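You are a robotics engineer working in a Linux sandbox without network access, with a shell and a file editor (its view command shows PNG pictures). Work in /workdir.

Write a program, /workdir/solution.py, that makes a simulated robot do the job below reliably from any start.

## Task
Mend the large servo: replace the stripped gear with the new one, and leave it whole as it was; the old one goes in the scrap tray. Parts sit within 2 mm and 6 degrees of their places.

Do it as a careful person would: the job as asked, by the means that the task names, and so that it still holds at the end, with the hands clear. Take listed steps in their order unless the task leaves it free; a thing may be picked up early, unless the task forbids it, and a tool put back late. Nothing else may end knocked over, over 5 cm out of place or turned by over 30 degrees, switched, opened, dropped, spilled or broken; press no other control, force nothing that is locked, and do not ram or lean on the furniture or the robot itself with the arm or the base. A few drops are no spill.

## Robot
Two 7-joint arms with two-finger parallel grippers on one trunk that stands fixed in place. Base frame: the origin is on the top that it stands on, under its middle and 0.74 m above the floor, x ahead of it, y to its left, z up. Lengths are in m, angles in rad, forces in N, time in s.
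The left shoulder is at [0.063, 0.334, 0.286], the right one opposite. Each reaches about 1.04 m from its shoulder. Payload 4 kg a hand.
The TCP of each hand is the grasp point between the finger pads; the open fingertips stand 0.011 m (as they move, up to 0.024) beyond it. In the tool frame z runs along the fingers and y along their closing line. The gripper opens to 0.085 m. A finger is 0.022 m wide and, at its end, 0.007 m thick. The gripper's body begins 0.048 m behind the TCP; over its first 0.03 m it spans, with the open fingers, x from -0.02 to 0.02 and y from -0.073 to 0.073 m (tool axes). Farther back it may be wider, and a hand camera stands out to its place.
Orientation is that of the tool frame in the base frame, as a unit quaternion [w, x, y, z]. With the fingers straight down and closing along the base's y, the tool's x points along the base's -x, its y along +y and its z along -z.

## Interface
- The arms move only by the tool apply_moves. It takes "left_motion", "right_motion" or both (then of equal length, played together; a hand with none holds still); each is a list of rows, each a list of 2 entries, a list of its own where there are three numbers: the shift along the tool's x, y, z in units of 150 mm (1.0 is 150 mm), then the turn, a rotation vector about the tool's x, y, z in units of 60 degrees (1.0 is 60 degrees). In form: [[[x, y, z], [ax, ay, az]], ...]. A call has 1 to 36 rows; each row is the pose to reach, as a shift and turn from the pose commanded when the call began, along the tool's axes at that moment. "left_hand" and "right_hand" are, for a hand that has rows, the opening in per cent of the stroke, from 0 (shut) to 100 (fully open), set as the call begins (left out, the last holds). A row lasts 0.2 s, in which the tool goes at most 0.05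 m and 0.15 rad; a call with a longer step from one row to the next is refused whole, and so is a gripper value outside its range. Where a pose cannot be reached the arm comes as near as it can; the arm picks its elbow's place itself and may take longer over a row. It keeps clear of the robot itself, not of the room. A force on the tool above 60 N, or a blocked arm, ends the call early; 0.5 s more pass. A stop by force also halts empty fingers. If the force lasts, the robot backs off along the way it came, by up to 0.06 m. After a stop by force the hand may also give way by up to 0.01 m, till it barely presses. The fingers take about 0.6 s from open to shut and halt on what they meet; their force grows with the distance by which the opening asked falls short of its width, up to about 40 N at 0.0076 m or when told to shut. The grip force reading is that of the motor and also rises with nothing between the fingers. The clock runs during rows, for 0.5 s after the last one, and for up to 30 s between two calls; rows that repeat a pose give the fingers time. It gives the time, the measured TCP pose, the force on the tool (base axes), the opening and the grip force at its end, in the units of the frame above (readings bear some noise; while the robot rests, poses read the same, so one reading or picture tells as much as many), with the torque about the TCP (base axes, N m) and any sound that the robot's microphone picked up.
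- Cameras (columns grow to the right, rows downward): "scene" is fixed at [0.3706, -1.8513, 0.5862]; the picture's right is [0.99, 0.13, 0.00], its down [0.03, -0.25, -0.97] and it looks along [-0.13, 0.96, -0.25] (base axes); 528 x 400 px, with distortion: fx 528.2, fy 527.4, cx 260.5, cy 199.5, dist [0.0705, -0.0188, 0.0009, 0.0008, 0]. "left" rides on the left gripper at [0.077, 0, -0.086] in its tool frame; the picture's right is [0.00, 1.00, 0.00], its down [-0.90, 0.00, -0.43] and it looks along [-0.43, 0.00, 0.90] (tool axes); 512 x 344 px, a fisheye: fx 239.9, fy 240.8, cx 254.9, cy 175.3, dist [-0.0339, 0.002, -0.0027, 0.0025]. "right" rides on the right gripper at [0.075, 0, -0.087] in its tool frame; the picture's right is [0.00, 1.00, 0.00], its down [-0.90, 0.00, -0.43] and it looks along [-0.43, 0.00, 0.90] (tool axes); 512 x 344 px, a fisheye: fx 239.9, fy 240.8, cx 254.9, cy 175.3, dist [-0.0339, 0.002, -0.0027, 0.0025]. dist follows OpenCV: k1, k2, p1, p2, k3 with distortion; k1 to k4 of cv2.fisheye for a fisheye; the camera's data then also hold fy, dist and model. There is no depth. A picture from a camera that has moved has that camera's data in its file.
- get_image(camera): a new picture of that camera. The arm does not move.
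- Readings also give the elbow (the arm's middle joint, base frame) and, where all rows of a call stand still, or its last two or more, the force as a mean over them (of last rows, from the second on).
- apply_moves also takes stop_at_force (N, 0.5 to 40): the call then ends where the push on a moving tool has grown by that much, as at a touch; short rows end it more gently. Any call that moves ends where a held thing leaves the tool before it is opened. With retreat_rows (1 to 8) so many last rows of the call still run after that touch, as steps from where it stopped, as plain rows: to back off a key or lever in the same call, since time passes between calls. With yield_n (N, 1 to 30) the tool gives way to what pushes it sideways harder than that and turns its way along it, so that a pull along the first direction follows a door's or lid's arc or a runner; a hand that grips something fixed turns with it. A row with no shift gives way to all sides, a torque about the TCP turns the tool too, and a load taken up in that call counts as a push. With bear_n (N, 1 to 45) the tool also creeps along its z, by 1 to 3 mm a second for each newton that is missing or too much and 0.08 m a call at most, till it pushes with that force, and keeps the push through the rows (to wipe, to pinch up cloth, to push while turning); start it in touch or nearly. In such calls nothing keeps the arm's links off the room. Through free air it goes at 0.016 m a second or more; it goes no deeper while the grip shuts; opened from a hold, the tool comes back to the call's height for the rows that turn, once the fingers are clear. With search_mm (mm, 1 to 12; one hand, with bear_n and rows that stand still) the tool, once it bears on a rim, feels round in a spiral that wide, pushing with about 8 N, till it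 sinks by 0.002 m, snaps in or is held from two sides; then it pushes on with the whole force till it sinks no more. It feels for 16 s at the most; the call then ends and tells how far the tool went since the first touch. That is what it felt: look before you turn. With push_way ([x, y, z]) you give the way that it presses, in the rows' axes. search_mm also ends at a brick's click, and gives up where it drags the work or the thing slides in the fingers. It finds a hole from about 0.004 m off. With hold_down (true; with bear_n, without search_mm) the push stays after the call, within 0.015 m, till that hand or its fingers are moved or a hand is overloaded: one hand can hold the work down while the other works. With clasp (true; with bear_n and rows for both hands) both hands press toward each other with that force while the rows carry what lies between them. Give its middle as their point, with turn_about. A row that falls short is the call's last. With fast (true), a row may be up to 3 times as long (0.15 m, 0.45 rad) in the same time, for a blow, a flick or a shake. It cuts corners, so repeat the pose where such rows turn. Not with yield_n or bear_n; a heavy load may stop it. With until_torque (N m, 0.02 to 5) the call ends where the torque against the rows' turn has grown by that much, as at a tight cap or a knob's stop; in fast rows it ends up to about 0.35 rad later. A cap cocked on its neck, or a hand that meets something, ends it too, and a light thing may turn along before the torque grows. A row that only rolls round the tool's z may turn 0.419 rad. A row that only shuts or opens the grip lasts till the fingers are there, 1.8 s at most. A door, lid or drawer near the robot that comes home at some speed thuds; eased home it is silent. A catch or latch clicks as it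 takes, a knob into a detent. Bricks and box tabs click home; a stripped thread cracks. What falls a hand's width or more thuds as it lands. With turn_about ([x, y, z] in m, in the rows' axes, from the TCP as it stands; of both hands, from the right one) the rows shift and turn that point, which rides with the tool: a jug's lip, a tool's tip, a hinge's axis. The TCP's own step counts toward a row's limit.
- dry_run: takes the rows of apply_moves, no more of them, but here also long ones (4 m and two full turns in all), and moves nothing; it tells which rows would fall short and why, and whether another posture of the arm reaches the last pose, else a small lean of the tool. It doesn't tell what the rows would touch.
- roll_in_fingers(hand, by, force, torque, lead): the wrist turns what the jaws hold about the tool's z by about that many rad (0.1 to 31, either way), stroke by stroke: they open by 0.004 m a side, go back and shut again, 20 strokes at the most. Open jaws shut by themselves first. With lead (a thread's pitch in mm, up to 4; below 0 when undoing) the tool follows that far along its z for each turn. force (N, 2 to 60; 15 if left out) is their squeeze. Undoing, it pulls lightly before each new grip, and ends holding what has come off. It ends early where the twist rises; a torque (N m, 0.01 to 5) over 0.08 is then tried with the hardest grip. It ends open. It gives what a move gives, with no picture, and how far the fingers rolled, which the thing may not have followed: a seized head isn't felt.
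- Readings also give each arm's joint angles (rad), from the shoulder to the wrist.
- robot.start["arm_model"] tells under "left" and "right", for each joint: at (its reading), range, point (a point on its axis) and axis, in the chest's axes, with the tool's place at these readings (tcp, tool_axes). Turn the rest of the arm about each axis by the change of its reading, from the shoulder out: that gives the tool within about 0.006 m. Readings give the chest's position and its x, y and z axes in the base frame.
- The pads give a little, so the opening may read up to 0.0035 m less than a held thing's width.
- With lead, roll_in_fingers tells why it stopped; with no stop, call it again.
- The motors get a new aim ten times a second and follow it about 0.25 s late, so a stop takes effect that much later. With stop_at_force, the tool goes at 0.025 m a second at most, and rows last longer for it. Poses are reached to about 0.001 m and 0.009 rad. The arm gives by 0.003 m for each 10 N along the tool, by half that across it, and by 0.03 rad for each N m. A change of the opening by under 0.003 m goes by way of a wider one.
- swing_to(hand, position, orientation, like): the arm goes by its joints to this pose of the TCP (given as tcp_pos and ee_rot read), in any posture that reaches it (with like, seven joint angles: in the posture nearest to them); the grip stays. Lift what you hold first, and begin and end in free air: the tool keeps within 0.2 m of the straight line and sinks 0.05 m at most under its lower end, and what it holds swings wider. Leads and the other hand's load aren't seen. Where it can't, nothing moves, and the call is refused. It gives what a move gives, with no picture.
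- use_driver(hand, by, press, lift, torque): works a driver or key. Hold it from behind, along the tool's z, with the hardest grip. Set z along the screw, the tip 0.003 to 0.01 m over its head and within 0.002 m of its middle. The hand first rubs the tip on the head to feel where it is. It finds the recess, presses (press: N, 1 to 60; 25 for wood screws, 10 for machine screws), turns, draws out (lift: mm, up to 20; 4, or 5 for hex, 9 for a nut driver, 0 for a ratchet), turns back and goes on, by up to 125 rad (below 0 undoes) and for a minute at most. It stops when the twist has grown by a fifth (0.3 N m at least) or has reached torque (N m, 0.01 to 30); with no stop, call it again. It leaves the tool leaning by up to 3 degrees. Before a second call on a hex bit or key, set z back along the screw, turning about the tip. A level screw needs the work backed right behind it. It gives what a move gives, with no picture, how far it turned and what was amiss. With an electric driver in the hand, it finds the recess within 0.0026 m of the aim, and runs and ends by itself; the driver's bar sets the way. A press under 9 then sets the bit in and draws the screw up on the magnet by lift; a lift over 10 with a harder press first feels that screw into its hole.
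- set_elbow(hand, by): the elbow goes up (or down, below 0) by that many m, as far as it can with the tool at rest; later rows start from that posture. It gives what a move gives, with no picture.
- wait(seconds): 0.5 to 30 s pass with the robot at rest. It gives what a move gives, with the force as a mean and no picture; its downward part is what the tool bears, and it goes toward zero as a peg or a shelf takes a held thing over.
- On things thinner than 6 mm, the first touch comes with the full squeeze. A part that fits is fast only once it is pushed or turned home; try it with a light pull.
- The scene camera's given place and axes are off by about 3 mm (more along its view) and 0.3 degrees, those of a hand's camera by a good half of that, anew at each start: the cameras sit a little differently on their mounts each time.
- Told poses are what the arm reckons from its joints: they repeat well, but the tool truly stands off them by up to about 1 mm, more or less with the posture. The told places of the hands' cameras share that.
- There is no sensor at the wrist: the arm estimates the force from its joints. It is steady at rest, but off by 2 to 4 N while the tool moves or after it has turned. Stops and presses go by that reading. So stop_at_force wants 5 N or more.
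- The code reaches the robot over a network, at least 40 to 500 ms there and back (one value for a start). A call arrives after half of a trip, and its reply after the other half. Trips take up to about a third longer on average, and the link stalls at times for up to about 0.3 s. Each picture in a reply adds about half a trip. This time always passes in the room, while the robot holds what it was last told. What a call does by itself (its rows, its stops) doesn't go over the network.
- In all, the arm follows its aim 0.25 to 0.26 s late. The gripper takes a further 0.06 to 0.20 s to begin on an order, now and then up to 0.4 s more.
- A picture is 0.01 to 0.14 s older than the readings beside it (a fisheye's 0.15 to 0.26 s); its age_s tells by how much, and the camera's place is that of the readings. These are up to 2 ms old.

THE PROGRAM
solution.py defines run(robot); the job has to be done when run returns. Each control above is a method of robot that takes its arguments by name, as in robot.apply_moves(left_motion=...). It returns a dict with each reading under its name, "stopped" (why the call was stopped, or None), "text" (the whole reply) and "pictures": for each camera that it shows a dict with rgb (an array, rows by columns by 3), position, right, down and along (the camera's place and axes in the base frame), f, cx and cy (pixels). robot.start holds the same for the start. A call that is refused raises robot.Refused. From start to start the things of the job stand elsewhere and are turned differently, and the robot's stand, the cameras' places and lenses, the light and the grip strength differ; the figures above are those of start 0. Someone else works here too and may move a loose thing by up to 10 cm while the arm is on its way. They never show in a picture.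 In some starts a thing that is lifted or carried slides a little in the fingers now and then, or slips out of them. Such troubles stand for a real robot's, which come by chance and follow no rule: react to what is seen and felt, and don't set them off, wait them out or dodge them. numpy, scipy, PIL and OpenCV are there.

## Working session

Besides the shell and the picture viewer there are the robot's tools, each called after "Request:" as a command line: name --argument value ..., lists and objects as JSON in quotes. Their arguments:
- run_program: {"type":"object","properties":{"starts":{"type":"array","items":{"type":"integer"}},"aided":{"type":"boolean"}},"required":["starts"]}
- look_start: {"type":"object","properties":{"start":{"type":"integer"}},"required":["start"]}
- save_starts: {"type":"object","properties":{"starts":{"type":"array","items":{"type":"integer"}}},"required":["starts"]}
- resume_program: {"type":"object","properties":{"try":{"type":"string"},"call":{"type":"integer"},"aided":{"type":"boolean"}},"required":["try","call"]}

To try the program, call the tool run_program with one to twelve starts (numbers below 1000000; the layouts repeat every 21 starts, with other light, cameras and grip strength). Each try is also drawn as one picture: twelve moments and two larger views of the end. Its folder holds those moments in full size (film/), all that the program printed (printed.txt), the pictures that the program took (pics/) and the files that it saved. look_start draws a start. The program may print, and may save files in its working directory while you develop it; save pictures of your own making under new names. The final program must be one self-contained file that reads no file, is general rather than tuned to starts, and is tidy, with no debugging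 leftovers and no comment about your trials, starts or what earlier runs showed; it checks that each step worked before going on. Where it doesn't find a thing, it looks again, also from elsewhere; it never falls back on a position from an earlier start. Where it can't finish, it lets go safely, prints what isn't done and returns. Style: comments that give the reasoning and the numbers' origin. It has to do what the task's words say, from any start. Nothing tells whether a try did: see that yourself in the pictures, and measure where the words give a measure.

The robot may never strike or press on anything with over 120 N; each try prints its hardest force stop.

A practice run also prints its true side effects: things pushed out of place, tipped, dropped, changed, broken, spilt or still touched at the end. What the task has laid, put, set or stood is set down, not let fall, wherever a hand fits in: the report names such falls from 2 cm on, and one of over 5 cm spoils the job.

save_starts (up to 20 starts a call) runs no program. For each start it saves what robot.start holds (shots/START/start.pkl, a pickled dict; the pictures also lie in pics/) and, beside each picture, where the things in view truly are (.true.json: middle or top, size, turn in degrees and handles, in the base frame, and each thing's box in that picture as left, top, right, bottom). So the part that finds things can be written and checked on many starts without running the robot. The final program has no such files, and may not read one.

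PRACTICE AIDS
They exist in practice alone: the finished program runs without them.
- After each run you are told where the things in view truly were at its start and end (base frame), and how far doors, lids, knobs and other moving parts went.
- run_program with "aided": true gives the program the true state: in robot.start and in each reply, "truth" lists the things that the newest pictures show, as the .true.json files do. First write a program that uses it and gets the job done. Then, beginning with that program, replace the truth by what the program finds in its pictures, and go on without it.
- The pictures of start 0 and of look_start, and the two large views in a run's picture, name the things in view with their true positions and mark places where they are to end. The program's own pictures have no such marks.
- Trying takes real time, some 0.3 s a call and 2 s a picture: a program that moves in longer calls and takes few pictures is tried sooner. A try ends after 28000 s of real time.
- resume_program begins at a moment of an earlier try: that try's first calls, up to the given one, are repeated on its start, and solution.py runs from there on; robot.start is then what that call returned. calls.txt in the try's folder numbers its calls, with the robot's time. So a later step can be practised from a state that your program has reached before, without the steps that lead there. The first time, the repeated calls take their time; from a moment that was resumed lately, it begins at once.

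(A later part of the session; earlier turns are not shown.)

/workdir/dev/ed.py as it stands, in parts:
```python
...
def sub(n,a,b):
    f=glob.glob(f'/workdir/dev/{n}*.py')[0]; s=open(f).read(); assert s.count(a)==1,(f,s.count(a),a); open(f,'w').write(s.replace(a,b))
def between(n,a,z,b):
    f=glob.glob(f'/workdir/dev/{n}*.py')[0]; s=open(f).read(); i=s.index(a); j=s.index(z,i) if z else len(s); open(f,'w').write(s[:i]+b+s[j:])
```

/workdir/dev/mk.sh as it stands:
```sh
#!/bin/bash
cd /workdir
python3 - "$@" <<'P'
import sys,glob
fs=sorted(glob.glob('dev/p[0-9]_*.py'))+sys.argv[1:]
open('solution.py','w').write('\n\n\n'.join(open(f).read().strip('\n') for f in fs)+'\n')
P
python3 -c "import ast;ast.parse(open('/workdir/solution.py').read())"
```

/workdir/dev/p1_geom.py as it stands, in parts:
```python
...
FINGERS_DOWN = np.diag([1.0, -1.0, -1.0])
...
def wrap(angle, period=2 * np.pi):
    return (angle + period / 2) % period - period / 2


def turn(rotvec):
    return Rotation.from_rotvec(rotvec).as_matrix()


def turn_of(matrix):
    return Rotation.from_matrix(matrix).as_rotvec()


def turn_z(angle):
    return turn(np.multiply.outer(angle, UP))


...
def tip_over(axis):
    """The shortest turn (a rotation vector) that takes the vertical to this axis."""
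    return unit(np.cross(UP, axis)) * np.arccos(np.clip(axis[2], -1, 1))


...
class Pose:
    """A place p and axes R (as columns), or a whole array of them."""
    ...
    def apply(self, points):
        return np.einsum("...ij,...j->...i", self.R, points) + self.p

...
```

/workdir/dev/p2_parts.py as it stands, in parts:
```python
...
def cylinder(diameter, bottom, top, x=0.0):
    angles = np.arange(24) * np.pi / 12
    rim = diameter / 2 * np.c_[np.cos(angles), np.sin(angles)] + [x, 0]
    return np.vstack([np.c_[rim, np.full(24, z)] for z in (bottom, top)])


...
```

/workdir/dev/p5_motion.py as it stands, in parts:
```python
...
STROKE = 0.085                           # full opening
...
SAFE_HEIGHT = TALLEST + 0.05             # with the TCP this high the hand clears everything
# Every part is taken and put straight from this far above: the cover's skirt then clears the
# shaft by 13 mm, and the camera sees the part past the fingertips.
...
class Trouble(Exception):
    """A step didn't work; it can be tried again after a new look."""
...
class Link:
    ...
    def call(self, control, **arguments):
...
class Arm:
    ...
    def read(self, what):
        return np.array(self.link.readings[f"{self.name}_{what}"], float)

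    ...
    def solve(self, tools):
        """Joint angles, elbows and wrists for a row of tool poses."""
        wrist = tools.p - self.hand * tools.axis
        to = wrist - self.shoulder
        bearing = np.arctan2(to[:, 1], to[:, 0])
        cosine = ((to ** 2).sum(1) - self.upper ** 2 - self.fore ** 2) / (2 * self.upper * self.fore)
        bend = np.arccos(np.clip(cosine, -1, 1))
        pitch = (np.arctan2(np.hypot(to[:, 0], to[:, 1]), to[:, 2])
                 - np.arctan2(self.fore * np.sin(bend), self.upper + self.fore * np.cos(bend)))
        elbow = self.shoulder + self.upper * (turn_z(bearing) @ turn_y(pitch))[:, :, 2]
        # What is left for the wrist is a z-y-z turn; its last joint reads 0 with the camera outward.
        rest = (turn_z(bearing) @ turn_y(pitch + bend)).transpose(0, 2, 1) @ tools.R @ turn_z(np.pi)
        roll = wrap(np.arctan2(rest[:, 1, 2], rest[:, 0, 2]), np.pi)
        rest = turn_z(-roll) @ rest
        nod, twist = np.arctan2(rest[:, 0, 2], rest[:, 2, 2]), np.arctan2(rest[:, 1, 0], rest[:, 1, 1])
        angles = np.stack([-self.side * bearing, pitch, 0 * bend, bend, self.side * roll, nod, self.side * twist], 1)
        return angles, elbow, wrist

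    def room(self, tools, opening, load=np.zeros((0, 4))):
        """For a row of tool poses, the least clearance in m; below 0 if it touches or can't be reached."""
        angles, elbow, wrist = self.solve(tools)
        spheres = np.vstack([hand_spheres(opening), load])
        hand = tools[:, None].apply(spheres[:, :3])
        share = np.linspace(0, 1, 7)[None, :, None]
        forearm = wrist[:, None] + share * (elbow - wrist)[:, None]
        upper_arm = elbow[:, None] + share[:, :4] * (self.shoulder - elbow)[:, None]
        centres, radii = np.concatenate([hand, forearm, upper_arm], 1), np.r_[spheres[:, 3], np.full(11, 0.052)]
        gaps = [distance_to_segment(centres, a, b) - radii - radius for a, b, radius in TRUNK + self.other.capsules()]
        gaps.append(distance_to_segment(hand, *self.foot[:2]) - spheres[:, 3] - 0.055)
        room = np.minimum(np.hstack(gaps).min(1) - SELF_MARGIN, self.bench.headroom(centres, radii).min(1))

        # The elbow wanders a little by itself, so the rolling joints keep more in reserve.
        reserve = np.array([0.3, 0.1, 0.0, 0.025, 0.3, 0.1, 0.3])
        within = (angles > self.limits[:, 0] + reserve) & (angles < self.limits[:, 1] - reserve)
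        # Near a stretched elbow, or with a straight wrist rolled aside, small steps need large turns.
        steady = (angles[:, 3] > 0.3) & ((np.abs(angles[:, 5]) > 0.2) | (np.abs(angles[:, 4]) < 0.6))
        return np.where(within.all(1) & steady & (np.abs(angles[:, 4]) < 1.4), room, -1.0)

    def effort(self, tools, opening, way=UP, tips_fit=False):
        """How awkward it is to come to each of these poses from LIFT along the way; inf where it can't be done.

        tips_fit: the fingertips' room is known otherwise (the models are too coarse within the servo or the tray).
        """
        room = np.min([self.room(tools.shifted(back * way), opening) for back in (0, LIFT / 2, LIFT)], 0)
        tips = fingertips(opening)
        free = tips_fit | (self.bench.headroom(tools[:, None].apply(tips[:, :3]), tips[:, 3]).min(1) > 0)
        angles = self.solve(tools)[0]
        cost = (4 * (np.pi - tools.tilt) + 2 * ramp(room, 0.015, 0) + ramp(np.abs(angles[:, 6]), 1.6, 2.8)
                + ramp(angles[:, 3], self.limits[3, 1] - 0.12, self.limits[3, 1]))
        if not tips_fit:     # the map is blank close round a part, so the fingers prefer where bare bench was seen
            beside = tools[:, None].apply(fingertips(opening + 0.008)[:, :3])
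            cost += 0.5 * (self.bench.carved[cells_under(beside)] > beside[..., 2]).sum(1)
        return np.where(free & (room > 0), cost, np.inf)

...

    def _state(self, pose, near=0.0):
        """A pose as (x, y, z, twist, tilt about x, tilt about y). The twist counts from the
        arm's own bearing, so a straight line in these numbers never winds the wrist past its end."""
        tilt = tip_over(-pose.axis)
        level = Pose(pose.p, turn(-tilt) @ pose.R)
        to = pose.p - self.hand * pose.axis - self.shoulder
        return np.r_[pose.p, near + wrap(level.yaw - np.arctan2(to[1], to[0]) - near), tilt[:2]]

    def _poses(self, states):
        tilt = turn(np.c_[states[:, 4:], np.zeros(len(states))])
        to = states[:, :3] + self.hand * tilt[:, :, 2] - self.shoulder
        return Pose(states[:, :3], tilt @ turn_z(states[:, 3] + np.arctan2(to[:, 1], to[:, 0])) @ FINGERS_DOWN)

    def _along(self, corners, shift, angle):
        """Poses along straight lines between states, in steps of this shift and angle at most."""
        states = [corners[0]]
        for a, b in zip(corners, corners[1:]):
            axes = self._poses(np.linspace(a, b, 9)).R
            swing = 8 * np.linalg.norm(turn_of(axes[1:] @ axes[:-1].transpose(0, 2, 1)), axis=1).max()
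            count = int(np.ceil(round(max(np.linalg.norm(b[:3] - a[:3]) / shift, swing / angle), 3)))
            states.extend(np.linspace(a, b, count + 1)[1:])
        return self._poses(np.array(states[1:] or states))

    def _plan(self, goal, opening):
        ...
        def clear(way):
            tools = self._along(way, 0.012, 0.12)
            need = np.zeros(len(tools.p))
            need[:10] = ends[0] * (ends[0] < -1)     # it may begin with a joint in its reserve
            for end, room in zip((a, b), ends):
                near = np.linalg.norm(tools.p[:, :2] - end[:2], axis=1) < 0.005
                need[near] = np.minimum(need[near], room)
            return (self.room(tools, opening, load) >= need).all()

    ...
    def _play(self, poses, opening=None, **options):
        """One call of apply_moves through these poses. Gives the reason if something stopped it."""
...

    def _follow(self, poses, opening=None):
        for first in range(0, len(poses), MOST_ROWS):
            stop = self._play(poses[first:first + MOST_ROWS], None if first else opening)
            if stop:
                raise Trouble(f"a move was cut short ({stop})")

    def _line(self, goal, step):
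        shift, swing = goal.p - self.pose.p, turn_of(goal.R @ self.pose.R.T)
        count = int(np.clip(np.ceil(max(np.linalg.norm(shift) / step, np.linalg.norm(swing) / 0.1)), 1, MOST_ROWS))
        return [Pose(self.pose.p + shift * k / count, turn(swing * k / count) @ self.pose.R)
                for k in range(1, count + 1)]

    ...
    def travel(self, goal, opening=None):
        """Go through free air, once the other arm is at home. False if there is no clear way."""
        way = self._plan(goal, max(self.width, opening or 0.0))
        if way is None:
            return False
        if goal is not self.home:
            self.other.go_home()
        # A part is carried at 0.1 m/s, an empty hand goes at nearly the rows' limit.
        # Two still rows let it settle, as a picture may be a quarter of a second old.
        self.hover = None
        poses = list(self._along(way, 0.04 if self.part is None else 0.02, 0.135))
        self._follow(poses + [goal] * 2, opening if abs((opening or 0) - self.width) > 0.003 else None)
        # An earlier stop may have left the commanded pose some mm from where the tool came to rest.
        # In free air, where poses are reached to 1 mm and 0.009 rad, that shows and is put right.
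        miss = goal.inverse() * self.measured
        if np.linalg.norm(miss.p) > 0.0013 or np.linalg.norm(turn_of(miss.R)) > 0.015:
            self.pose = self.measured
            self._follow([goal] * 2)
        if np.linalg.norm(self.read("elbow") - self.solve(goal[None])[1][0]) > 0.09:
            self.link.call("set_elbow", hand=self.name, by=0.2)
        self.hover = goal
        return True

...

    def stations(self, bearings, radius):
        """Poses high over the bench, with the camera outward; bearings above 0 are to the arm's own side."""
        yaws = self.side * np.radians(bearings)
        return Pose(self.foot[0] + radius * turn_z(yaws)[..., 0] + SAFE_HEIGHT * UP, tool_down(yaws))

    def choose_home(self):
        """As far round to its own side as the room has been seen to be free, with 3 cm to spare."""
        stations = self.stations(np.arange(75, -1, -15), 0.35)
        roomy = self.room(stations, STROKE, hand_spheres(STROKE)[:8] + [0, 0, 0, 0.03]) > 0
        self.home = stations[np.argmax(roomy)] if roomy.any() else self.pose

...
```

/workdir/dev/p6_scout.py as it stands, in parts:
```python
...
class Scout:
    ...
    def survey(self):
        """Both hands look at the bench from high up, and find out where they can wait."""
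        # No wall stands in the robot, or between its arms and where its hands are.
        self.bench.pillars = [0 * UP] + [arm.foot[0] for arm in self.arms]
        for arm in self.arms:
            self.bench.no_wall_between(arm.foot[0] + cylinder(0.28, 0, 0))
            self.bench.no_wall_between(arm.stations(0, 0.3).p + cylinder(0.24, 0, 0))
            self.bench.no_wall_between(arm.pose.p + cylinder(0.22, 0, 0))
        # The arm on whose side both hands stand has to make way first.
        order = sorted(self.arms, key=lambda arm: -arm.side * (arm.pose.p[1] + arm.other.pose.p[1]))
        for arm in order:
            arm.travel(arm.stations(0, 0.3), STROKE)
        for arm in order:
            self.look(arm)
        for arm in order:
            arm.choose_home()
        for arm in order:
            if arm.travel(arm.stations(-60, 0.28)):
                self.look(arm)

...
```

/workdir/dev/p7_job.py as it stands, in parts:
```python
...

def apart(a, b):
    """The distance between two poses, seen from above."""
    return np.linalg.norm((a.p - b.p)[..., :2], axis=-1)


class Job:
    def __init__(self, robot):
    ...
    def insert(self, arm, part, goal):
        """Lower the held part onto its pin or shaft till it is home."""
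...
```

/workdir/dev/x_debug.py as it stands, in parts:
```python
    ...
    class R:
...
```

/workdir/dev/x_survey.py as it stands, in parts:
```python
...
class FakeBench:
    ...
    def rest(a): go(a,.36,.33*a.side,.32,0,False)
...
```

```bash
cd /workdir && cat dev/x_debug.py dev/x_drop.py dev/replay.py dev/ed.py
```

```text
import pickle as _pk, time as _tm, traceback as _tb, sys as _sys
_run=run
def run(robot):
    np.set_printoptions(precision=1,suppress=True,linewidth=250)
    F=open('log.txt','w'); V=[]; S=dict(n=0,truth={},t=0)
    def log(*a): print(f"[{S['n']} {S['t']:.0f}s]",*a,file=F,flush=True)
    globals()['log']=log
    class R:
        Refused=robot.Refused; start=robot.start
        def __getattr__(s,k):
            def call(**kw):
                o=getattr(robot,k)(**kw); S['n']+=1; S['t']=o.get('time',S['t'])
                if k=='get_image': S['truth']={t['name']:t for t in o.get('truth') or []}; S['raw']=o.get('truth')
                if k=='set_elbow': log('   set_elbow',o[kw['hand']+'_joint angles'],o[kw['hand']+'_tcp_pos'],[t[:200] for t in o['text'].split('\n') if not t.startswith(('left','right','chest','time'))])
                return o
            return call
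    def mm(p): return None if p is None else f"{p.p*1000} yaw {np.degrees(p.yaw):.1f} tilt {np.degrees(p.tilt):.1f}"
    def tru(n):
        t=S['truth'].get(n); return t and f"TRUE {t['centre']} z {t['foot_top_z']} yaw {t['yaw']} tilt {t['tilt']}"
    def hook(c,name,after=None,before=None):
        f=getattr(c,name)
        def g(s,*a,**k):
            if before: before(s,*a,**k)
            r=f(s,*a,**k)
            if after: after(r,s,*a,**k)
            return r
        setattr(c,name,g)
    def play(r,s,poses,opening=None,**o):
        fr=_sys._getframe(2); names=[]
        while fr and len(names)<3:
            if fr.f_code.co_name not in('g','_follow','travel_to_best'): names.append(fr.f_code.co_name)
            fr=fr.f_back
        e=np.linalg.norm(s.solve(s.measured[None])[1][0]-s.read('elbow'))
        ex=[t[:70] for t in s.link.readings['text'].split('\n') if t.startswith(('heard','the ','stopped'))]
        log('   ',s.name[0],'<'.join(names),len(poses),mm(s.measured),'err',(s.measured.p-s.pose.p)*1000,'F',s.read('wrist_force'),f'w {s.width*1000:.1f} elb {e*1000:.0f}',*ex)
    hook(Arm,'_play',play)
    hook(Trouble,'__init__',before=lambda s,*a: log('TROUBLE',*a, '|', [t[:200] for t in J[0].link.readings['text'].split('\n') if not t.startswith(('left','right','chest','time'))]))
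    J=[]; hook(Job,'__init__',lambda r,s,*a: J.append(s))
    def look(v,s,arm):
        P=dict(v.picture); P.update(tcp=v.tool.p,R=v.tool.R,w=arm.width,arm=arm.name,truth=S.get('raw'),mount=arm.mount,call=S['n'],part=arm.part and arm.part.name,held=arm.part and (arm.held.p,arm.held.R),
            poses={t.name:(t.pose.p,t.pose.R) for t in s.bench.things if t.pose is not None}); V.append(P)
        log('  look',len(V)-1,arm.name,*( ['holding',mm(arm.measured*arm.held),tru(arm.part.name)] if arm.part else []))
    hook(Scout,'look',look)
    hook(Scout,'best_fit',lambda r,s,v,t,*a,**k: log('  best_fit',t.name,mm(r[0]),f'match {r[1]:.2f}',tru(t.name)))
    hook(Scout,'confirm',lambda r,s,v,t,*a,**k: log('  confirm',t.name,r,mm(t.pose),'match %.2f sight %.2f'%s.views[-1].past(s.hiding(t),(t.pose or t.last_pose).apply(t.middle)[2]).agreement(t,t.pose or t.last_pose),tru(t.name)))
    hook(Scout,'find_servo',lambda r,s,t,*a: log('servo',mm(t.pose),tru('gear cover')))
    hook(Scout,'calibrate',lambda r,s,arm,t,*a: log('calibrated',arm.name,arm.mount*1000,mm(t.pose),tru('gear cover')))
    hook(Scout,'find_part',lambda r,s,t,*a,**k: log('found',t.name,mm(t.pose),tru(t.name)))
    hook(Job,'persist',before=lambda s,f,*p: log('STEP',f.__name__,*[q.name for q in p],f'cpu {_tm.process_time():.0f}'))
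    hook(Job,'look_over',lambda r,s: log('  look_over',['%.2f'%agreement(s.scout.views[-1:],p,s.seat(p)) for p in s.parts[:2]],'pops',s.link.pops,'snaps',s.link.snaps,[(t['name'],t['centre'],t['foot_top_z'],t['tilt']) for t in S['raw'] or [] if t['name'] in [p.name for p in s.parts]]))
    hook(Job,'insert',before=lambda s,a,p,g,*r: (s.scout.look(a),log('  insert',p.name,mm(g))))
    try: globals().get('_test',_run)(R())
    except BaseException: log(_tb.format_exc()); print(_tb.format_exc()[-600:])
    finally:
        log('END',f'cpu {_tm.process_time():.0f}'); _pk.dump(V,open('views.pkl','wb'))
def _test(robot):
    # test build only: let go of the part once per step, somewhere on its way
    rng=np.random.default_rng(int(abs(robot.start['pictures']['left']['f'])*1e6)%2**31)
    St=dict(armed=False)
    pers=Job.persist; fol=Arm._follow
    def persist(s,step,*p):
        St['armed']=bool(p); return pers(s,step,*p)
    def follow(s,poses,opening=None):
        if St['armed'] and s.part is not None and _sys._getframe(1).f_code.co_name=='travel' and len(poses)>3:
            St['armed']=False
            k=int(np.clip(rng.uniform(-.1,1.1)*(len(poses)-2),0,len(poses)-2))
            if s.part.name=='stripped gear': k//=2
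            if k: fol(s,poses[:k])
            part,s.part=s.part,None; log('DROP',part.name,k,len(poses),(s.measured*s.held).p*1000)
            fol(s,poses[k:k+3],s.width+.008); s.part=part
            s.set_fingers(0)
        return fol(s,poses,opening)
    Job.persist=persist; Arm._follow=follow
    _run(robot)
"""replay.py [pattern] : rerun Scout.inspect on the views recorded in real runs"""
import os,re,sys,time; os.environ['OMP_NUM_THREADS']=os.environ['OPENBLAS_NUM_THREADS']='1'
exec(open('/workdir/dev/off.py').read()); cv2.setNumThreads(1)
def cases(run):
    V=None; looks=[]; last=None
    for l in open(run+'/log.txt'):
        if m:=re.search(r'  look (\d+)',l): looks.append(int(m[1]))
        if re.search('confirm|STEP|TROUBLE|best_fit scrap',l): looks=[]
        if m:=re.search(r'best_fit (drive wheel|gear cover|\w+ gear) \[(.*?)\]',l):
            V=V or load(run+'/views.pkl'); idx=looks[-3:]; looks=[]
            if len(idx)<3 or not V[0]['truth']: continue
            p=np.array(m[2].split(),float)/1000; t=next((t for i in idx for t in V[i]['truth'] if t['name']==m[1]),None)
            if t and np.linalg.norm((p-t['centre'])[:2])>.035: t=None
            if t and last==(t['name'],np.round(t['centre'],2).tolist()): continue
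            last=t and (t['name'],np.round(t['centre'],2).tolist())
            yield V,idx,m[1],p,t
def setup(V,idx,name):
    parts=make_parts(); things=[make_servo(),make_tray(),*parts]; B=Bench(things); part=next(p for p in parts if p.name==name)
    for t in things:
        if t.name in V[idx[-1]]['poses'] and t is not part: t.pose=Pose(*V[idx[-1]]['poses'][t.name]); t.seated=t.pose.p[2]>.04
    S=Scout(None,B,[]); views=[mkview(V[i]) for i in idx]
    for P in V[:min(idx[0],14)]: B.carve(mkview(P))
    def look_round(point,count,*a):
        S.bare=[B.carve(v) for v in views]; return views
    S.look_round=look_round
    return S,part,views
def one(run):
    out=[]
    for V,idx,name,p,t in cases(run):
        if len(sys.argv)>2 and sys.argv[2] not in name: continue
        S,part,views=setup(V,idx,name); R=[]; bf=S.best_fit; S.best_fit=lambda *a,**k:(R.append(bf(*a,**k)),R[-1])[1]
        if name!='new gear' or idx[0]>18: part.last_pose=Pose([0,0,0],turn_z(-1.57))
        spot=np.array(t['centre'] if t else p)*[1,1,0]+[.005,.005,.049*bool(t and t['centre'][2]>.045)]
        t0=time.process_time(); pose=S.inspect(part,spot); tag=f"{run[14:].replace('_start','/')} v{idx[-1]} {name[:8]:8} {time.process_time()-t0:.1f}s m {R[-1][1] if R else 0:.2f}"
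        if not t: out.append((pose is not None,f"{tag} false {'ACCEPTED' if pose else ''}")); continue
        if pose is None: out.append((True,f"{tag} MISSED tilt {t['tilt']}")); continue
        e=(pose.apply([0,0,part.corners[:,2].max()/2])-t['centre'])*1000; dt=np.degrees(pose.tilt)-t['tilt']
        out.append((np.abs(e).max()>4 or abs(dt)>9,f"{tag} err {e.round()} tilt {t['tilt']}{dt:+.0f}"))
    return out
if __name__=='__main__':
    from multiprocessing import Pool
    O=sum(Pool(2).map(one,sorted(glob.glob('/workdir/runs/'+(sys.argv[1:] or ['01[5-9]'])[0]+'*/views.pkl')) and [os.path.dirname(f) for f in sorted(glob.glob('/workdir/runs/'+sys.argv[1]+'*/views.pkl'))],1),[])
    for bad,l in O:
        if bad or len(sys.argv)>3: print(l)
    print(len(O),'cases',sum(b for b,_ in O),'bad; false matches',sorted(l.split(' m ')[1][:4] for _,l in O if 'false' in l)[-5:],'true',sorted(l.split(' m ')[1][:4] for _,l in O if 'false' not in l)[:6])
import glob
def sub(n,a,b):
    f=glob.glob(f'/workdir/dev/{n}*.py')[0]; s=open(f).read(); assert s.count(a)==1,(f,s.count(a),a); open(f,'w').write(s.replace(a,b))
def between(n,a,z,b):
    f=glob.glob(f'/workdir/dev/{n}*.py')[0]; s=open(f).read(); i=s.index(a); j=s.index(z,i) if z else len(s); open(f,'w').write(s[:i]+b+s[j:])
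```

```bash
cd /workdir && dev/mk.sh && cat dev/fake.py dev/off.py dev/vv.py dev/lg.sh && nproc && ls runs | tail -12
```

```text
"""Offline stand-in robot: python3 dev/fake.py [slip|move] layouts..."""
import sys,os,json,glob,pickle,time
os.environ['OMP_NUM_THREADS']='1'; os.environ['OPENBLAS_NUM_THREADS']='1'
exec(open('/workdir/dev/off.py').read()); cv2.setNumThreads(1)
exec(compile(open('/workdir/dev/x_debug.py').read(),'/workdir/dev/x_debug.py','exec'))
from cam import project,rays
def layout(n):
    T={}
    def add(L):
        for t in L:
            if t['name']=='scrap' and 'top' in t: t=dict(t,name='scrap tray',centre=t['top'],foot_top_z=[0,.024],size=[.1,.08,.024])
            if 'centre' in t: T.setdefault((t['name'],round(t['centre'][0],2),round(t['centre'][1],2)),t)
    for f in glob.glob(f'/workdir/shots/{n}/pics/*.true.json'): add(json.load(open(f))['things'])
    for f in glob.glob(f'/workdir/runs/008_start{105+n}/views.pkl'):
        for P in load(f): add(P['truth'])
    return list(T.values())
COL={'drive wheel':(200,170,30),'gear cover':(140,40,30),'output gear':(150,120,30),'stripped gear':(95,93,88),'new gear':(190,190,185),'servo':(45,70,110),'scrap tray':(140,140,140)}
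class Fake:
    class Refused(Exception): pass
    def __init__(s,n,mode):
        s.rng=np.random.default_rng(n); n%=21; s.mode=mode
        s.start=load(f'/workdir/shots/{n}/start.pkl'); s.st=dict(s.start); s.t=0; L=layout(n); T={t['name']:t for t in L}
        s.A={k:Arm(Link(s),k,None) for k in('left','right')}; s.w={k:STROKE for k in s.A}; s.hold={k:None for k in s.A}; s.err={k:s.rng.normal(0,.002,3) for k in s.A}
        s.parts=make_parts(); s.servo=make_servo(); s.tray=make_tray(); c=T['gear cover']
        s.servo.pose=Pose(c['centre'][:2]+[0],turn_z(np.radians(c['yaw']))); s.tray.pose=tpose(T['scrap tray'],0)
        for p in s.parts[:4]: p.pose=s.servo.pose*p.seat
        g=T['new gear']; d=np.array(g['centre'])-(T['gear holder']['centre'] if n==12 else s.servo.pose.p); az=np.arctan2(d[1],d[0]) if n==12 else np.pi
        R=turn_z(az)@turn_y(np.radians(g['tilt'])); s.parts[4].pose=Pose(g['centre']-R[:,2]*.008,R)
        s.other=[]
        for t in L:
            a,b,h=t['size']; P=tpose(t,0)
            if t['name'] in('leaflet','position card'): s.other.append((P.apply(np.vstack([box(a,b,0,0),box(a,0,h,h)+[0,b*.25,0]])),(170,170,170)))
            elif t['name'] not in COL: s.other.append((P.apply(box(a,b,0,.012 if 'holder' in t['name'] else h)),(150,100,60)))
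        if 'leaflet' not in T: s.other.append((s.servo.pose.apply(np.vstack([box(.42,.19,0,0),box(.42,0,.265,.265)+[0,.05,0]])+[-.05,.29,0]),(170,170,170)))
        for a,b,r in TRUNK[1:]: s.other.append((np.vstack([np.array(e)+cylinder(2*r,-r,r) for e in (a,np.array(a)+(np.array(b)-a)*(.25 if b[2]>.5 else 1))]),(40,40,50)))
        s.other+=[(cylinder(.1,0,.05),(110,110,110))]+[(cylinder(.092,z,z+.04)+a.foot[0],(130,130,130)) for a in s.A.values() for z in np.arange(0,.28,.04)]
        s.ray={}; s.carries=0; s.when=s.rng.integers(0,9); s.moved=False
    def get_image(s,camera):
        P=dict(s.start['pictures'][camera]); T0=Arm(Link(s),camera,None).pose; T=s.A[camera].pose; D=T*T0.inverse()
        if camera not in s.ray: s.ray[camera]=rays(P,np.dstack(np.meshgrid(np.arange(512),np.arange(344)))).astype(np.float32)
        P['position']=D.apply(P['position'])
        for k in('right','down','along'): P[k]=D.R@P[k]
        Q=dict(P,position=P['position']+T.R@s.err[camera]); d=s.ray[camera]@D.R.T
        X=s.servo.pose.inverse().apply(Q['position']+d*(-Q['position'][2]/np.minimum(d[...,2:],-1e-3)))
        im=np.where(((X[...,0]<.7)&(X[...,0]>-1.6)&(X[...,1]>-.243)&(X[...,1]<.47))[...,None],np.uint8([93,118,96]),np.uint8([90,70,50]))
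        items=list(s.other)+[(t.pose.apply(p),COL[t.name] if t is not s.servo or i<3 else (30,30,30)) for t in(*s.parts,s.servo,s.tray) for i,p in enumerate(t.pieces[:5])]
        items=[(a,c,a[:,2].max()-(.03 if c==COL['scrap tray'] else 0)) for a,c in items]
        for t in s.parts:
            for x,z,dd,way in t._holes:
                if way*t.pose.axis@(Q['position']-t.pose.p)>0: items.append((t.pose.apply(cylinder(dd,z,z,x)),tuple(int(.3*c) for c in COL[t.name]),t.pose.apply(t.corners)[:,2].max()+1e-5))
        for pts,c,_ in sorted(items,key=lambda e:e[2]):
            if (unit(pts-Q['position'])@Q['along']).max()>.45: cv2.fillConvexPoly(im,cv2.convexHull(np.round(project(Q,pts)*16).astype(np.int32)),c,shift=4)
        P['rgb']=im
        return dict(text='',pictures={camera:P},truth=[dict(name=t.name,centre=t.pose.p.round(3).tolist(),foot_top_z='',yaw=round(np.degrees(t.pose.yaw)),tilt=round(np.degrees(t.pose.tilt))) for t in(*s.parts,s.tray)])
    def set_elbow(s,**k): return dict(s.st,text='')
    def floor(s,p):
        q=s.tray.pose.inverse().apply(p.place); return .004 if abs(q[0])<.045 and abs(q[1])<.035 else 0
    def gap(s,p):
        seat=s.servo.pose*p.seat; off=np.linalg.norm((p.pose.p-seat.p)[:2])
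        return p.pose.p[2]-seat.p[2]-(p.engages if off>.0012 and p.pose.p[2]>seat.p[2]+p.engages-.0021 else 0) if off<.01 else lowest(p,p.pose)-s.floor(p)
    def settle(s,p):
        seat=s.servo.pose*p.seat
        if np.linalg.norm(p.pose.p-seat.p)<.004: p.pose=Pose(seat.p,p.pose.R); return
        from scipy.spatial import ConvexHull
        E=ConvexHull(p.corners).equations; com=p.middle+[0,0,.001]; dist=-(E[:,:3]@com+E[:,3]); ok=[((com+e[:3]*d)@E[:,:3].T+E[:,3]).max()<1e-6 for e,d in zip(E,dist)]
        N=(E[ok,:3]@p.pose.R.T); n=N[np.argmin(N[:,2])]; p.pose=resting(p,np.r_[p.place[:2],s.floor(p)],turn(-tip_over(-n))@p.pose.R)
    def apply_moves(s,**k):
        n='left' if 'left_motion' in k else 'right'; A=s.A[n]; P0=A.pose; stop=None; text=''; H=s.hold[n]
        if n+'_hand' in k:
            w=k[n+'_hand']/100*STROKE
            if H and w>s.w[n]: 
                if s.gap(H[0])>.019: print('!! FALL',H[0].name)
                s.settle(H[0]); H=s.hold[n]=None
            if not H and w<s.w[n]:
                for p in s.parts:
                    pts=np.vstack([c[:len(c)//2]*f+c[len(c)//2:]*(1-f) if len(c)>8 else np.array(list(itertools.product(*np.linspace(c.min(0),c.max(0),7).T))) for c in p.pieces for f in np.linspace(0,1,5)]); q=(P0.inverse()*p.pose).apply(pts)
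                    q=q[(abs(q[:,0])<.011)&(q[:,2]<finger_reach(p.grip))&(q[:,2]>-.014)&(abs(q[:,1])<s.w[n]/2)]
                    if len(q) and np.ptp(q[:,1])>w: w=np.ptp(q[:,1]); H=s.hold[n]=[p,(P0.inverse()*p.pose).shifted([0,-(q[:,1].max()+q[:,1].min())/2,0]),s.carries==s.when and s.mode=='slip']
                s.carries+=bool(H)
                if H and H[0].snaps and H[0].pose.p[2]>.04: text='heard: pop'
            if not H or w>0: s.w[n]=w
        last=P0
        for r in k[n+'_motion']:
            T=P0*Pose(np.array(r[0])*.15,turn(np.array(r[1])*np.pi/3)); s.t+=.2
            if np.linalg.norm(T.p-last.p)>.0501 or np.linalg.norm(turn_of(T.R@last.R.T))>.1501: raise s.Refused('step')
            last=A.pose=T
            sp=hand_spheres(s.w[n]); c=s.servo.pose.inverse().apply(T.apply(sp[:,:3]))
            if (c[:,0]+sp[:,3]).max()>.7 or (c[:,1]+sp[:,3]).max()>.475: print('!! WALL',n,T.p)
            if s.mode=='move' and not s.moved and s.carries>=s.when:
                for t in(*s.parts[:3],s.parts[4],s.tray):
                    if t.pose.p[2]<.02 and not(H and H[0] is t) and .08<np.linalg.norm(T.p-t.place)<.12 and np.linalg.norm(P0.p-t.place)>.12 and not s.moved and not s.floor(s.parts[3]):
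                        for _ in range(200):
                            q=t.pose.p+np.r_[s.rng.uniform(-.07,.07,2),0]; obs=np.vstack([o[0] for o in s.other]+[o[0].mean(0) for o in s.other]+[o.pose.apply(o.corners) for o in(*s.parts,s.servo,s.tray) if o is not t])
                            if np.linalg.norm((obs-q)[:,:2],axis=1).min()>t.radius+.03: t.pose=resting(t,q*[1,1,0],turn_z(t.pose.yaw+s.rng.normal(0,.3))); s.moved=True; log('!! MOVED',t.name,q); break
            if H:
                p=H[0]; p.pose=T*H[1]
                if H[2] and np.linalg.norm((p.place-s.servo.pose.p)[:2])>.1 and s.gap(p)>.02:
                    p.pose=Pose(p.pose.p,Rotation.random(random_state=s.rng).as_matrix()); s.settle(p); log('!! SLIP',p.name,p.pose.p*1000,np.degrees(p.pose.tilt)); print('slip',p.name,round(np.degrees(p.pose.tilt)),end=' '); H=s.hold[n]=None; s.w[n]=0; stop='left the tool'; break
                if 'search_mm' in k:
                    d=(s.servo.pose*p.seat).p-p.pose.p; stop='sank'
                    if np.linalg.norm(d[:2])<.004: A.pose=T.shifted(d); text='heard: snap'*p.snaps
                elif 'stop_at_force' in k and s.gap(p)<0: A.pose=T.raised(-s.gap(p)); stop="on the row's line"; text='heard: snap' if p.snaps and abs((A.pose*H[1]).p[2]-p.seat.p[2])<1e-4 else ''
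                p.pose=A.pose*H[1]
                if stop: break
            elif 'stop_at_force' in k and s.w[n]<.002:
                tip=T.apply([0,0,.024]); top=max([0]+[c[:,2].max() for p in s.parts for c in map(p.pose.apply,p.pieces) if cv2.pointPolygonTest(cv2.convexHull(c[:,:2].astype(np.float32)),tuple(tip[:2].tolist()),False)>0])
                if tip[2]<top: A.pose=T.raised(top-tip[2]); stop="on the row's line"; break
        s.t+=.7; q,e,_=A.solve(A.pose[None]); s.st=dict(s.st); old=s.st[n+'_joint angles'][6]
        s.st.update({n+'_tcp_pos':A.pose.p,n+'_ee_rot':np.roll(Rotation.from_matrix(A.pose.R).as_quat(),1),n+'_grip_width':s.w[n],n+'_joint angles':q[0],n+'_elbow':e[0],'stopped':stop,'text':text,'time':s.t})
        return s.st
def one(a):
    n,mode=a; os.makedirs(f'/tmp/fake/{n}',exist_ok=True); os.chdir(f'/tmp/fake/{n}')
    import io,contextlib; out=io.StringIO(); t=time.process_time()
    with contextlib.redirect_stdout(out):
        r=Fake(n,mode); run(r)
    ok=all(np.linalg.norm(p.pose.p-(r.servo.pose*p.seat).p)<.002 and p.pose.tilt<.1 for p in r.parts if p is not r.parts[3]) and r.floor(r.parts[3])>0 and abs(wrap(r.parts[1].pose.yaw-r.servo.pose.yaw))<.1
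    return f"{n}({n%21}) {'OK' if ok else 'FAIL'} {r.t:.0f}s cpu {time.process_time()-t:.0f} pics {len(load('views.pkl'))} carries {r.carries} "+out.getvalue().replace('Trying again: ','').replace('\n',' ').replace('The servo is mended, and the stripped gear lies in the scrap tray.','Done')[:170]+('' if ok else ' || '+(out.getvalue()+'Not done').split('Not done')[1][:100].strip())
if __name__=='__main__':
    a=sys.argv[1:]; mode=a.pop(0) if not a[0].isdigit() else None
    from multiprocessing import Pool
    for r in Pool(2,maxtasksperchild=1).imap(one,[(int(n),mode) for n in a]): print(r,flush=True)
import sys,glob,pickle,os
sys.path.insert(0,'/workdir/dev')
from cam import load,save,ticks
for f in sorted(glob.glob('/workdir/dev/p[0-9]_*.py')): exec(compile(open(f).read(),f,'exec'))
np.set_printoptions(precision=2,suppress=True,linewidth=200)
BARE=np.array([(x,y,0) for x in np.arange(.0,.33,.02) for y in np.arange(-.45,.65,.02)])
def mkview(P,mount=None):
    v=View(P,Pose(P['tcp'],P['R']),P['w'],P.get('mount',np.zeros(3)) if mount is None else mount,P.get('bare',BARE),TRUNK+[((.06,s*.33,0),(.06,s*.33,.286),.05) for s in (1,-1)]); v.T={t['name']:t for t in P.get('truth') or []}; return v
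def tpose(t,th): return Pose([t['centre'][0],t['centre'][1],t['foot_top_z'][0]],turn_z(np.radians(t['yaw'])))
def crop(v,c,things=(),half=50,sc=4,img=None):
    o=np.round(v.project(np.array(c))).astype(int)-half
    im=v.picture['rgb'] if img is None else np.repeat((img*255).astype(np.uint8)[...,None],3,2)
    im=(im*(.6+.4*v.seen[...,None])+(1-v.seen[...,None])*[0,0,50]).astype(np.uint8)
    im=cv2.warpAffine(im,np.array([[sc,0,-(o[0]-.5)*sc-.5],[0,sc,-(o[1]-.5)*sc-.5]]),(int(2*half*sc),int(2*half*sc)),flags=cv2.INTER_CUBIC)
    for th,pose in things:
        for p in v.outline(th,pose)[1]: cv2.circle(im,tuple(np.round((p-o+.5)*sc-.5).astype(int).tolist()),1,(255,0,255),-1)
    return im
# vv.py run views name [half] [sc]: crops round a true thing (or whole views with name '-')
import sys; A=sys.argv[1:]
exec(open('/workdir/dev/off.py').read())
V=load(glob.glob(f'/workdir/runs/{A[0]}*/views.pkl')[-1] if not A[0].startswith('/') else A[0]+'/views.pkl'); idx=eval(f'np.r_[{A[1]}]'); ims=[]
for i in idx:
    v=mkview(V[i])
    if A[2]=='-': im=cv2.resize(v.picture['rgb'],None,fx=float(A[3]),fy=float(A[3]),interpolation=cv2.INTER_AREA)
    else:
        c=next((t['centre'] for P in V[i::-1]+V[i:] for t in P['truth'] or [] if t['name']==A[2]),None) if A[2][0].isalpha() else eval(A[2])
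        im=crop(v,c,half=int(A[3]),sc=float(A[4]))
    im=im.copy(); cv2.putText(im,str(i),(3,14),0,.5,(255,255,0),1); ims.append(im)
cols=max(1,1300//ims[0].shape[1]); ims+=[0*ims[0]]*(-len(ims)%cols)
save('/tmp/v.png',ims,cols)
#!/bin/bash
# lg.sh file pattern : compact log
grep -E "$2" $1 | sed -E 's/stopped in row [0-9]+ \([a-z]+ hand\): /STOP:/; s/the force on the tool ch.*/touch/; s/ +/ /g; s/\[ /[/g; s/<persist|<mend|<follow|follow<//g; s/the (left|right) tool went since the first touch/went/; s/ \| \[\]//; s/ [0-9]+s\]/]/; s/0\.([0-9]{3})/.\1/g' | cut -c1-${3:-190}
2
018_start143
018_start144
018_start145
018_start146
019_start148
019_start149
019_start151
019_start153
019_start155
019_start157
019_start161
019_start166
```

```bash
cd /workdir && time python3 dev/replay.py '019' '' all
```

```text
019/148 v11 new gear 1.3s m 0.94 err [-1.  1.  0.] tilt 0+0
019/148 v16 drive wh 1.0s m 0.85 err [-1.  1.  1.] tilt 180-4
019/148 v21 drive wh 0.8s m 0.89 err [0. 0. 1.] tilt 90+2
019/148 v26 gear cov 1.1s m 0.78 err [-1.  7. -2.] tilt 0+179
019/148 v31 gear cov 1.1s m 1.00 err [-1.  1.  0.] tilt 0+0
019/148 v36 output g 0.8s m 0.54 false 
019/148 v39 output g 1.0s m 0.59 MISSED tilt 113
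019/148 v43 output g 1.0s m 0.57 false 
019/148 v46 output g 1.0s m 0.62 false 
019/148 v51 output g 0.9s m 0.56 false 
019/148 v54 output g 1.0s m 0.60 false 
019/148 v61 output g 1.0s m 0.30 false 
019/148 v66 output g 0.9s m 0.11 false 
019/149 v17 new gear 0.9s m 0.93 err [-0. -1. -0.] tilt 0+0
019/149 v22 drive wh 0.9s m 0.92 err [-0. -1.  0.] tilt 0+2
019/149 v27 gear cov 1.0s m 0.88 err [-3.  1. -9.] tilt 45+115
019/151 v12 new gear 0.8s m 0.91 err [ 1.  1. -0.] tilt 0+0
019/151 v17 drive wh 0.6s m 0.89 err [ 1.  0. -0.] tilt 180-180
019/151 v21 gear cov 1.0s m 0.69 err [ 2.  4. -2.] tilt 11+76
019/151 v26 gear cov 1.0s m 0.93 err [1. 0. 2.] tilt 90+1
019/151 v31 gear cov 1.0s m 0.94 err [1. 1. 0.] tilt 0+175
019/151 v36 gear cov 1.0s m 0.94 err [1. 0. 1.] tilt 177-1
019/151 v41 gear cov 1.1s m 0.94 err [1. 0. 1.] tilt 177-1
019/151 v46 gear cov 1.0s m 0.94 err [ 0. -2.  2.] tilt 90+0
019/151 v51 gear cov 1.1s m 0.93 err [1. 1. 1.] tilt 177-1
019/153 v13 new gear 0.7s m 0.88 err [-0. -0.  0.] tilt 0+0
019/153 v24 drive wh 0.7s m 0.62 false 
019/153 v38 drive wh 0.7s m 0.61 false 
019/155 v13 new gear 0.9s m 0.96 err [ 0. -1.  0.] tilt 0+0
019/155 v18 drive wh 0.8s m 0.92 err [ 1. -2. -0.] tilt 0+0
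019/155 v22 gear cov 1.1s m 0.61 MISSED tilt 17
019/155 v28 output g 0.7s m 0.90 err [ 1. -1. -2.] tilt 44+0
019/155 v34 stripped 0.8s m 0.85 err [ 1. -1.  0.] tilt 0+0
019/155 v42 new gear 0.7s m 0.90 err [ 0. -1.  2.] tilt 122-2
019/157 v12 new gear 0.9s m 0.91 err [-0.  0.  0.] tilt 0+0
019/157 v17 drive wh 0.8s m 0.91 err [ 1.  0. -0.] tilt 0+0
019/157 v21 gear cov 1.0s m 0.81 err [-3. -1. -5.] tilt 62+86
019/161 v11 new gear 0.9s m 0.87 err [ 0. -1.  0.] tilt 0+0
019/161 v16 drive wh 0.6s m 0.98 err [ 1. -0.  2.] tilt 180-1
019/161 v21 drive wh 0.8s m 0.88 err [-0. -0.  2.] tilt 90+1
019/161 v26 gear cov 0.9s m 0.45 MISSED tilt 16
019/161 v37 gear cov 1.0s m 0.36 false 
019/161 v61 gear cov 1.2s m 0.16 false 
019/161 v70 gear cov 1.3s m 0.37 false 
019/166 v11 new gear 0.9s m 0.92 err [-1.  0.  0.] tilt 0+0
019/166 v16 drive wh 0.7s m 0.99 err [-0.  1.  1.] tilt 180-1
46 cases 9 bad; false matches ['0.57', '0.60', '0.61', '0.62', '0.62'] true ['0.45', '0.59', '0.61', '0.69', '0.78', '0.81']
real	1m2.779s
user	1m43.395s
sys	0m10.458s
```

```bash
cd /workdir && cat > /tmp/e.py <<'EOF'
import sys; sys.path.insert(0,'/workdir/dev')
from ed import *
sub('p5','''        roll = wrap(np.arctan2(rest[:, 1, 2], rest[:, 0, 2]), np.pi)
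''','''        roll = np.arctan2(rest[:, 1, 2], rest[:, 0, 2])
''')
between('p5','''        # Near a stretched elbow, or with''','''    def effort(''','''        # Where two joints line up (an upright upper arm, a stretched elbow, a straight wrist)
        # the arm may come out in another posture, so it keeps to one side of those places.
        _, pitch, _, bend, roll, nod, _ = angles.T
        bent = (nod * np.cos(roll) > 0.08) | ((nod * np.abs(np.sin(roll)) > 0.5) & (np.abs(roll) < 2.0))
        return np.where(within.all(1) & (pitch > 0.04) & (bend > 0.3) & bent, room, -1.0)

''')
between('p5','''        self._follow(poses + [goal] * 2, opening if''','''        # An earlier stop may''','''        opening = opening if abs((opening or 0) - self.width) > 0.003 else None
        while len(poses) > 20:
            self._follow(poses[:14], opening)
            self._mind_elbow()
            poses, opening = poses[14:], None
        self._follow(poses + [goal] * 2, opening)
''')
between('p5','''        if np.linalg.norm(self.read("elbow") - self.solve(goal''','''        self.hover = goal''','''        self._mind_elbow()
''')
between('p5','''    def _follow(self''','''    def _line(''','''    def _follow(self, poses, opening=None):
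        if stop := self._play(poses, opening):
            raise Trouble(f"a move was cut short ({stop})")

    def _mind_elbow(self):
        """On a long way the elbow drifts aside, where it could meet a wall."""
        if np.linalg.norm(self.read("elbow") - self.solve(self.pose[None])[1][0]) > 0.09:
            self.link.call("set_elbow", hand=self.name, by=0.2)

''')
sub('p6','arm.stations(0, 0.3).p + cylinder(0.24, 0, 0)','arm.stations(0).p + cylinder(0.24, 0, 0)')
sub('p6','arm.travel(arm.stations(0, 0.3), STROKE)','arm.travel(arm.stations(0), STROKE)')
sub('p6','arm.stations(-60, 0.28)','arm.stations(-55)')
sub('p5','def stations(self, bearings, radius):','def stations(self, bearings):')
sub('p5','self.foot[0] + radius * turn_z(yaws)','self.foot[0] + 0.36 * turn_z(yaws)')
sub('p5','self.stations(np.arange(75, -1, -15), 0.35)','self.stations(np.arange(75, -1, -15))')
sub('x_debug',"elb {e*1000:.0f}',*ex)","elb {e*1000:.0f}','q',' '.join('%.2f'%q for q in s.read('joint angles')[[1,2,4,5,6]]),*ex)")
EOF
python3 /tmp/e.py && time python3 dev/fake.py $(seq 0 20)
```

```text
0(0) FAIL 18s cpu 39 pics 3 carries 0 the right arm finds no way out. the right arm finds no way out. the right arm finds no way out. the right arm finds no way out. the right arm finds no way out. the right  || : finding the servo (the right arm finds no way out).
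1(1) FAIL 19s cpu 44 pics 3 carries 0 the left arm finds no way out. the left arm finds no way out. the left arm finds no way out. the left arm finds no way out. the left arm finds no way out. the left arm fi || : finding the servo (the left arm finds no way out).
2(2) FAIL 72s cpu 31 pics 18 carries 0 the left arm finds no way out. the left arm finds no way out. the left arm finds no way out. the left arm finds no way out. the left arm finds no way out. the left arm fi || : finding the servo (the servo is nowhere to be seen).
3(3) FAIL 19s cpu 39 pics 3 carries 0 the left arm finds no way out. the left arm finds no way out. the left arm finds no way out. the left arm finds no way out. the left arm finds no way out. the left arm fi || : finding the servo (the left arm finds no way out).
4(4) OK 240s cpu 14 pics 26 carries 8 Done 
5(5) FAIL 133s cpu 245 pics 15 carries 3 there is no clear way to the stripped gear. there is no clear way to the stripped gear. there is no clear way to the stripped gear. there is no clear way to the stripped  || : putting the stripped gear in the tray (there is no clear way to the stripped gear).
6(6) FAIL 17s cpu 38 pics 3 carries 0 the right arm finds no way out. the right arm finds no way out. the right arm finds no way out. the right arm finds no way out. the right arm finds no way out. the right  || : finding the servo (the right arm finds no way out).
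7(7) FAIL 18s cpu 41 pics 3 carries 0 the left arm finds no way out. the left arm finds no way out. the left arm finds no way out. the left arm finds no way out. the left arm finds no way out. the left arm fi || : finding the servo (the left arm finds no way out).
8(8) FAIL 19s cpu 40 pics 3 carries 0 the left arm finds no way out. the left arm finds no way out. the left arm finds no way out. the left arm finds no way out. the left arm finds no way out. the left arm fi || : finding the servo (the left arm finds no way out).
9(9) FAIL 18s cpu 34 pics 3 carries 0 the left arm finds no way out. the left arm finds no way out. the left arm finds no way out. the left arm finds no way out. the left arm finds no way out. the left arm fi || : finding the servo (the left arm finds no way out).
10(10) FAIL 18s cpu 38 pics 3 carries 0 the left arm finds no way out. the left arm finds no way out. the left arm finds no way out. the left arm finds no way out. the left arm finds no way out. the left arm fi || : finding the servo (the left arm finds no way out).
11(11) FAIL 18s cpu 34 pics 3 carries 0 the left arm finds no way out. the left arm finds no way out. the left arm finds no way out. the left arm finds no way out. the left arm finds no way out. the left arm fi || : finding the servo (the left arm finds no way out).
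12(12) FAIL 19s cpu 35 pics 3 carries 0 the left arm finds no way out. the left arm finds no way out. the left arm finds no way out. the left arm finds no way out. the left arm finds no way out. the left arm fi || : finding the servo (the left arm finds no way out).
13(13) FAIL 19s cpu 34 pics 3 carries 0 the left arm finds no way out. the left arm finds no way out. the left arm finds no way out. the left arm finds no way out. the left arm finds no way out. the left arm fi || : finding the servo (the left arm finds no way out).
14(14) FAIL 18s cpu 32 pics 3 carries 0 the left arm finds no way out. the left arm finds no way out. the left arm finds no way out. the left arm finds no way out. the left arm finds no way out. the left arm fi || : finding the servo (the left arm finds no way out).
15(15) FAIL 16s cpu 38 pics 3 carries 0 the right arm finds no way out. the right arm finds no way out. the right arm finds no way out. the right arm finds no way out. the right arm finds no way out. the right  || : finding the servo (the right arm finds no way out).
16(16) FAIL 19s cpu 40 pics 3 carries 0 the left arm finds no way out. the left arm finds no way out. the left arm finds no way out. the left arm finds no way out. the left arm finds no way out. the left arm fi || : finding the servo (the left arm finds no way out).
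17(17) FAIL 18s cpu 41 pics 3 carries 0 the left arm finds no way out. the left arm finds no way out. the left arm finds no way out. the left arm finds no way out. the left arm finds no way out. the left arm fi || : finding the servo (the left arm finds no way out).
18(18) FAIL 18s cpu 34 pics 3 carries 0 the left arm finds no way out. the left arm finds no way out. the left arm finds no way out. the left arm finds no way out. the left arm finds no way out. the left arm fi || : finding the servo (the left arm finds no way out).
19(19) FAIL 19s cpu 28 pics 3 carries 0 the left arm finds no way out. the left arm finds no way out. the left arm finds no way out. the left arm finds no way out. the left arm finds no way out. the left arm fi || : finding the servo (the left arm finds no way out).
20(20) OK 238s cpu 9 pics 26 carries 8 Done 
real	7m53.916s
user	15m26.490s
sys	0m2.235s
```

```bash
cd /workdir && cat > /tmp/e.py <<'EOF'
import sys; sys.path.insert(0,'/workdir/dev')
from ed import *
between('p5','''    def _state(self''','''    def _along(''','''    def _state(self, pose, near=0.0):
        """A pose as (radius, arc round the arm's foot, z, twist, tilt about x, tilt about y).

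        A straight line in these numbers swings round the foot. The twist counts from the arm's
        own bearing, so it never winds the wrist past its end either.
        """
        tilt = tip_over(-pose.axis)
        level = Pose(pose.p, turn(-tilt) @ pose.R)
        x, y, z = pose.p - self.foot[0]
        to = pose.p - self.hand * pose.axis - self.shoulder
        twist = near + wrap(level.yaw - np.arctan2(to[1], to[0]) - near)
        return np.r_[np.hypot(x, y), EASY_RADIUS * np.arctan2(y, x), z, twist, tilt[:2]]

    def _poses(self, states):
        radius, arc, z, twist = states[:, :4].T
        places = Pose(self.foot[0], turn_z(arc / EASY_RADIUS)).apply(np.c_[radius, 0 * z, z])
        tilt = turn(np.c_[states[:, 4:], 0 * z])
        to = places + self.hand * tilt[:, :, 2] - self.shoulder
        return Pose(places, tilt @ turn_z(twist + np.arctan2(to[:, 1], to[:, 0])) @ FINGERS_DOWN)

''')
sub('p5','''            for end, room in zip((a, b), ends):
                near = np.linalg.norm(tools.p[:, :2] - end[:2], axis=1) < 0.005
''','''            for end, room in zip((self.pose, goal), ends):
                near = apart(tools, end) < 0.005
''')
sub('p5','self.foot[0] + 0.36 * turn_z(yaws)','self.foot[0] + EASY_RADIUS * turn_z(yaws)')
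sub('p5','''# Every part is taken and put''','''EASY_RADIUS = 0.36                       # from its foot; the upper arm then leans outward at that height
# Every part is taken and put''')
sub('p7','''def apart(a, b):
    """The distance between two poses, seen from above."""
    return np.linalg.norm((a.p - b.p)[..., :2], axis=-1)


''','')
open('dev/p1_geom.py','a').write('''

def apart(a, b):
    """The distance between two poses, seen from above."""
    return np.linalg.norm((a.p - b.p)[..., :2], axis=-1)
''')
EOF
python3 /tmp/e.py && time python3 dev/fake.py $(seq 0 5)
```

```text
0(0) OK 289s cpu 10 pics 28 carries 9 apply_moves was refused (step). apply_moves was refused (step). apply_moves was refused (step). apply_moves was refused (step). apply_moves was refused (step). apply_move
1(1) OK 261s cpu 10 pics 26 carries 8 Done 
2(2) OK 294s cpu 13 pics 36 carries 8 Done 
3(3) OK 270s cpu 9 pics 28 carries 9 Done 
4(4) OK 252s cpu 8 pics 26 carries 8 Done 
5(5) FAIL 198s cpu 15 pics 17 carries 4 apply_moves was refused (step). apply_moves was refused (step). apply_moves was refused (step). apply_moves was refused (step). apply_moves was refused (step). apply_move || : fitting the new gear (apply_moves was refused (step)).
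real	0m39.096s
user	1m5.161s
sys	0m1.557s
```

```bash
cd /workdir && cat > /tmp/e.py <<'EOF'
import sys; sys.path.insert(0,'/workdir/dev')
from ed import *
between('p5','''            axes = self._poses(np.linspace(a, b, 9)).R''','''            states.extend(''','''            eighths = self._poses(np.linspace(a, b, 9))
            length = 8 * np.linalg.norm(np.diff(eighths.p, axis=0), axis=1).max()
            swing = 8 * np.linalg.norm(turn_of(eighths.R[1:] @ eighths.R[:-1].transpose(0, 2, 1)), axis=1).max()
            count = int(np.ceil(round(max(length / shift, swing / angle), 3)))
''')
EOF
python3 /tmp/e.py && time python3 dev/fake.py $(seq 0 20)
```

```text
0(0) OK 286s cpu 7 pics 28 carries 9 Done 
1(1) OK 261s cpu 9 pics 26 carries 8 Done 
2(2) OK 293s cpu 11 pics 36 carries 8 Done 
3(3) OK 270s cpu 8 pics 28 carries 9 Done 
4(4) OK 254s cpu 11 pics 26 carries 8 Done 
5(5) OK 285s cpu 8 pics 26 carries 8 Done 
6(6) OK 264s cpu 7 pics 26 carries 8 Done 
7(7) OK 254s cpu 8 pics 26 carries 8 Done 
8(8) OK 249s cpu 8 pics 26 carries 8 Done 
9(9) OK 241s cpu 7 pics 26 carries 8 Done 
10(10) OK 251s cpu 7 pics 27 carries 8 Done 
11(11) OK 265s cpu 8 pics 27 carries 9 Done 
12(12) OK 281s cpu 7 pics 29 carries 9 Done 
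13(13) OK 254s cpu 8 pics 27 carries 8 Done 
14(14) OK 250s cpu 10 pics 26 carries 8 Done 
15(15) OK 271s cpu 8 pics 28 carries 8 Done 
16(16) OK 280s cpu 8 pics 26 carries 8 Done 
17(17) OK 261s cpu 7 pics 27 carries 9 Done 
18(18) OK 269s cpu 8 pics 27 carries 9 Done 
19(19) OK 245s cpu 9 pics 26 carries 8 Done 
20(20) OK 263s cpu 8 pics 27 carries 8 Done 
real	1m30.715s
user	2m48.919s
sys	0m4.745s
```

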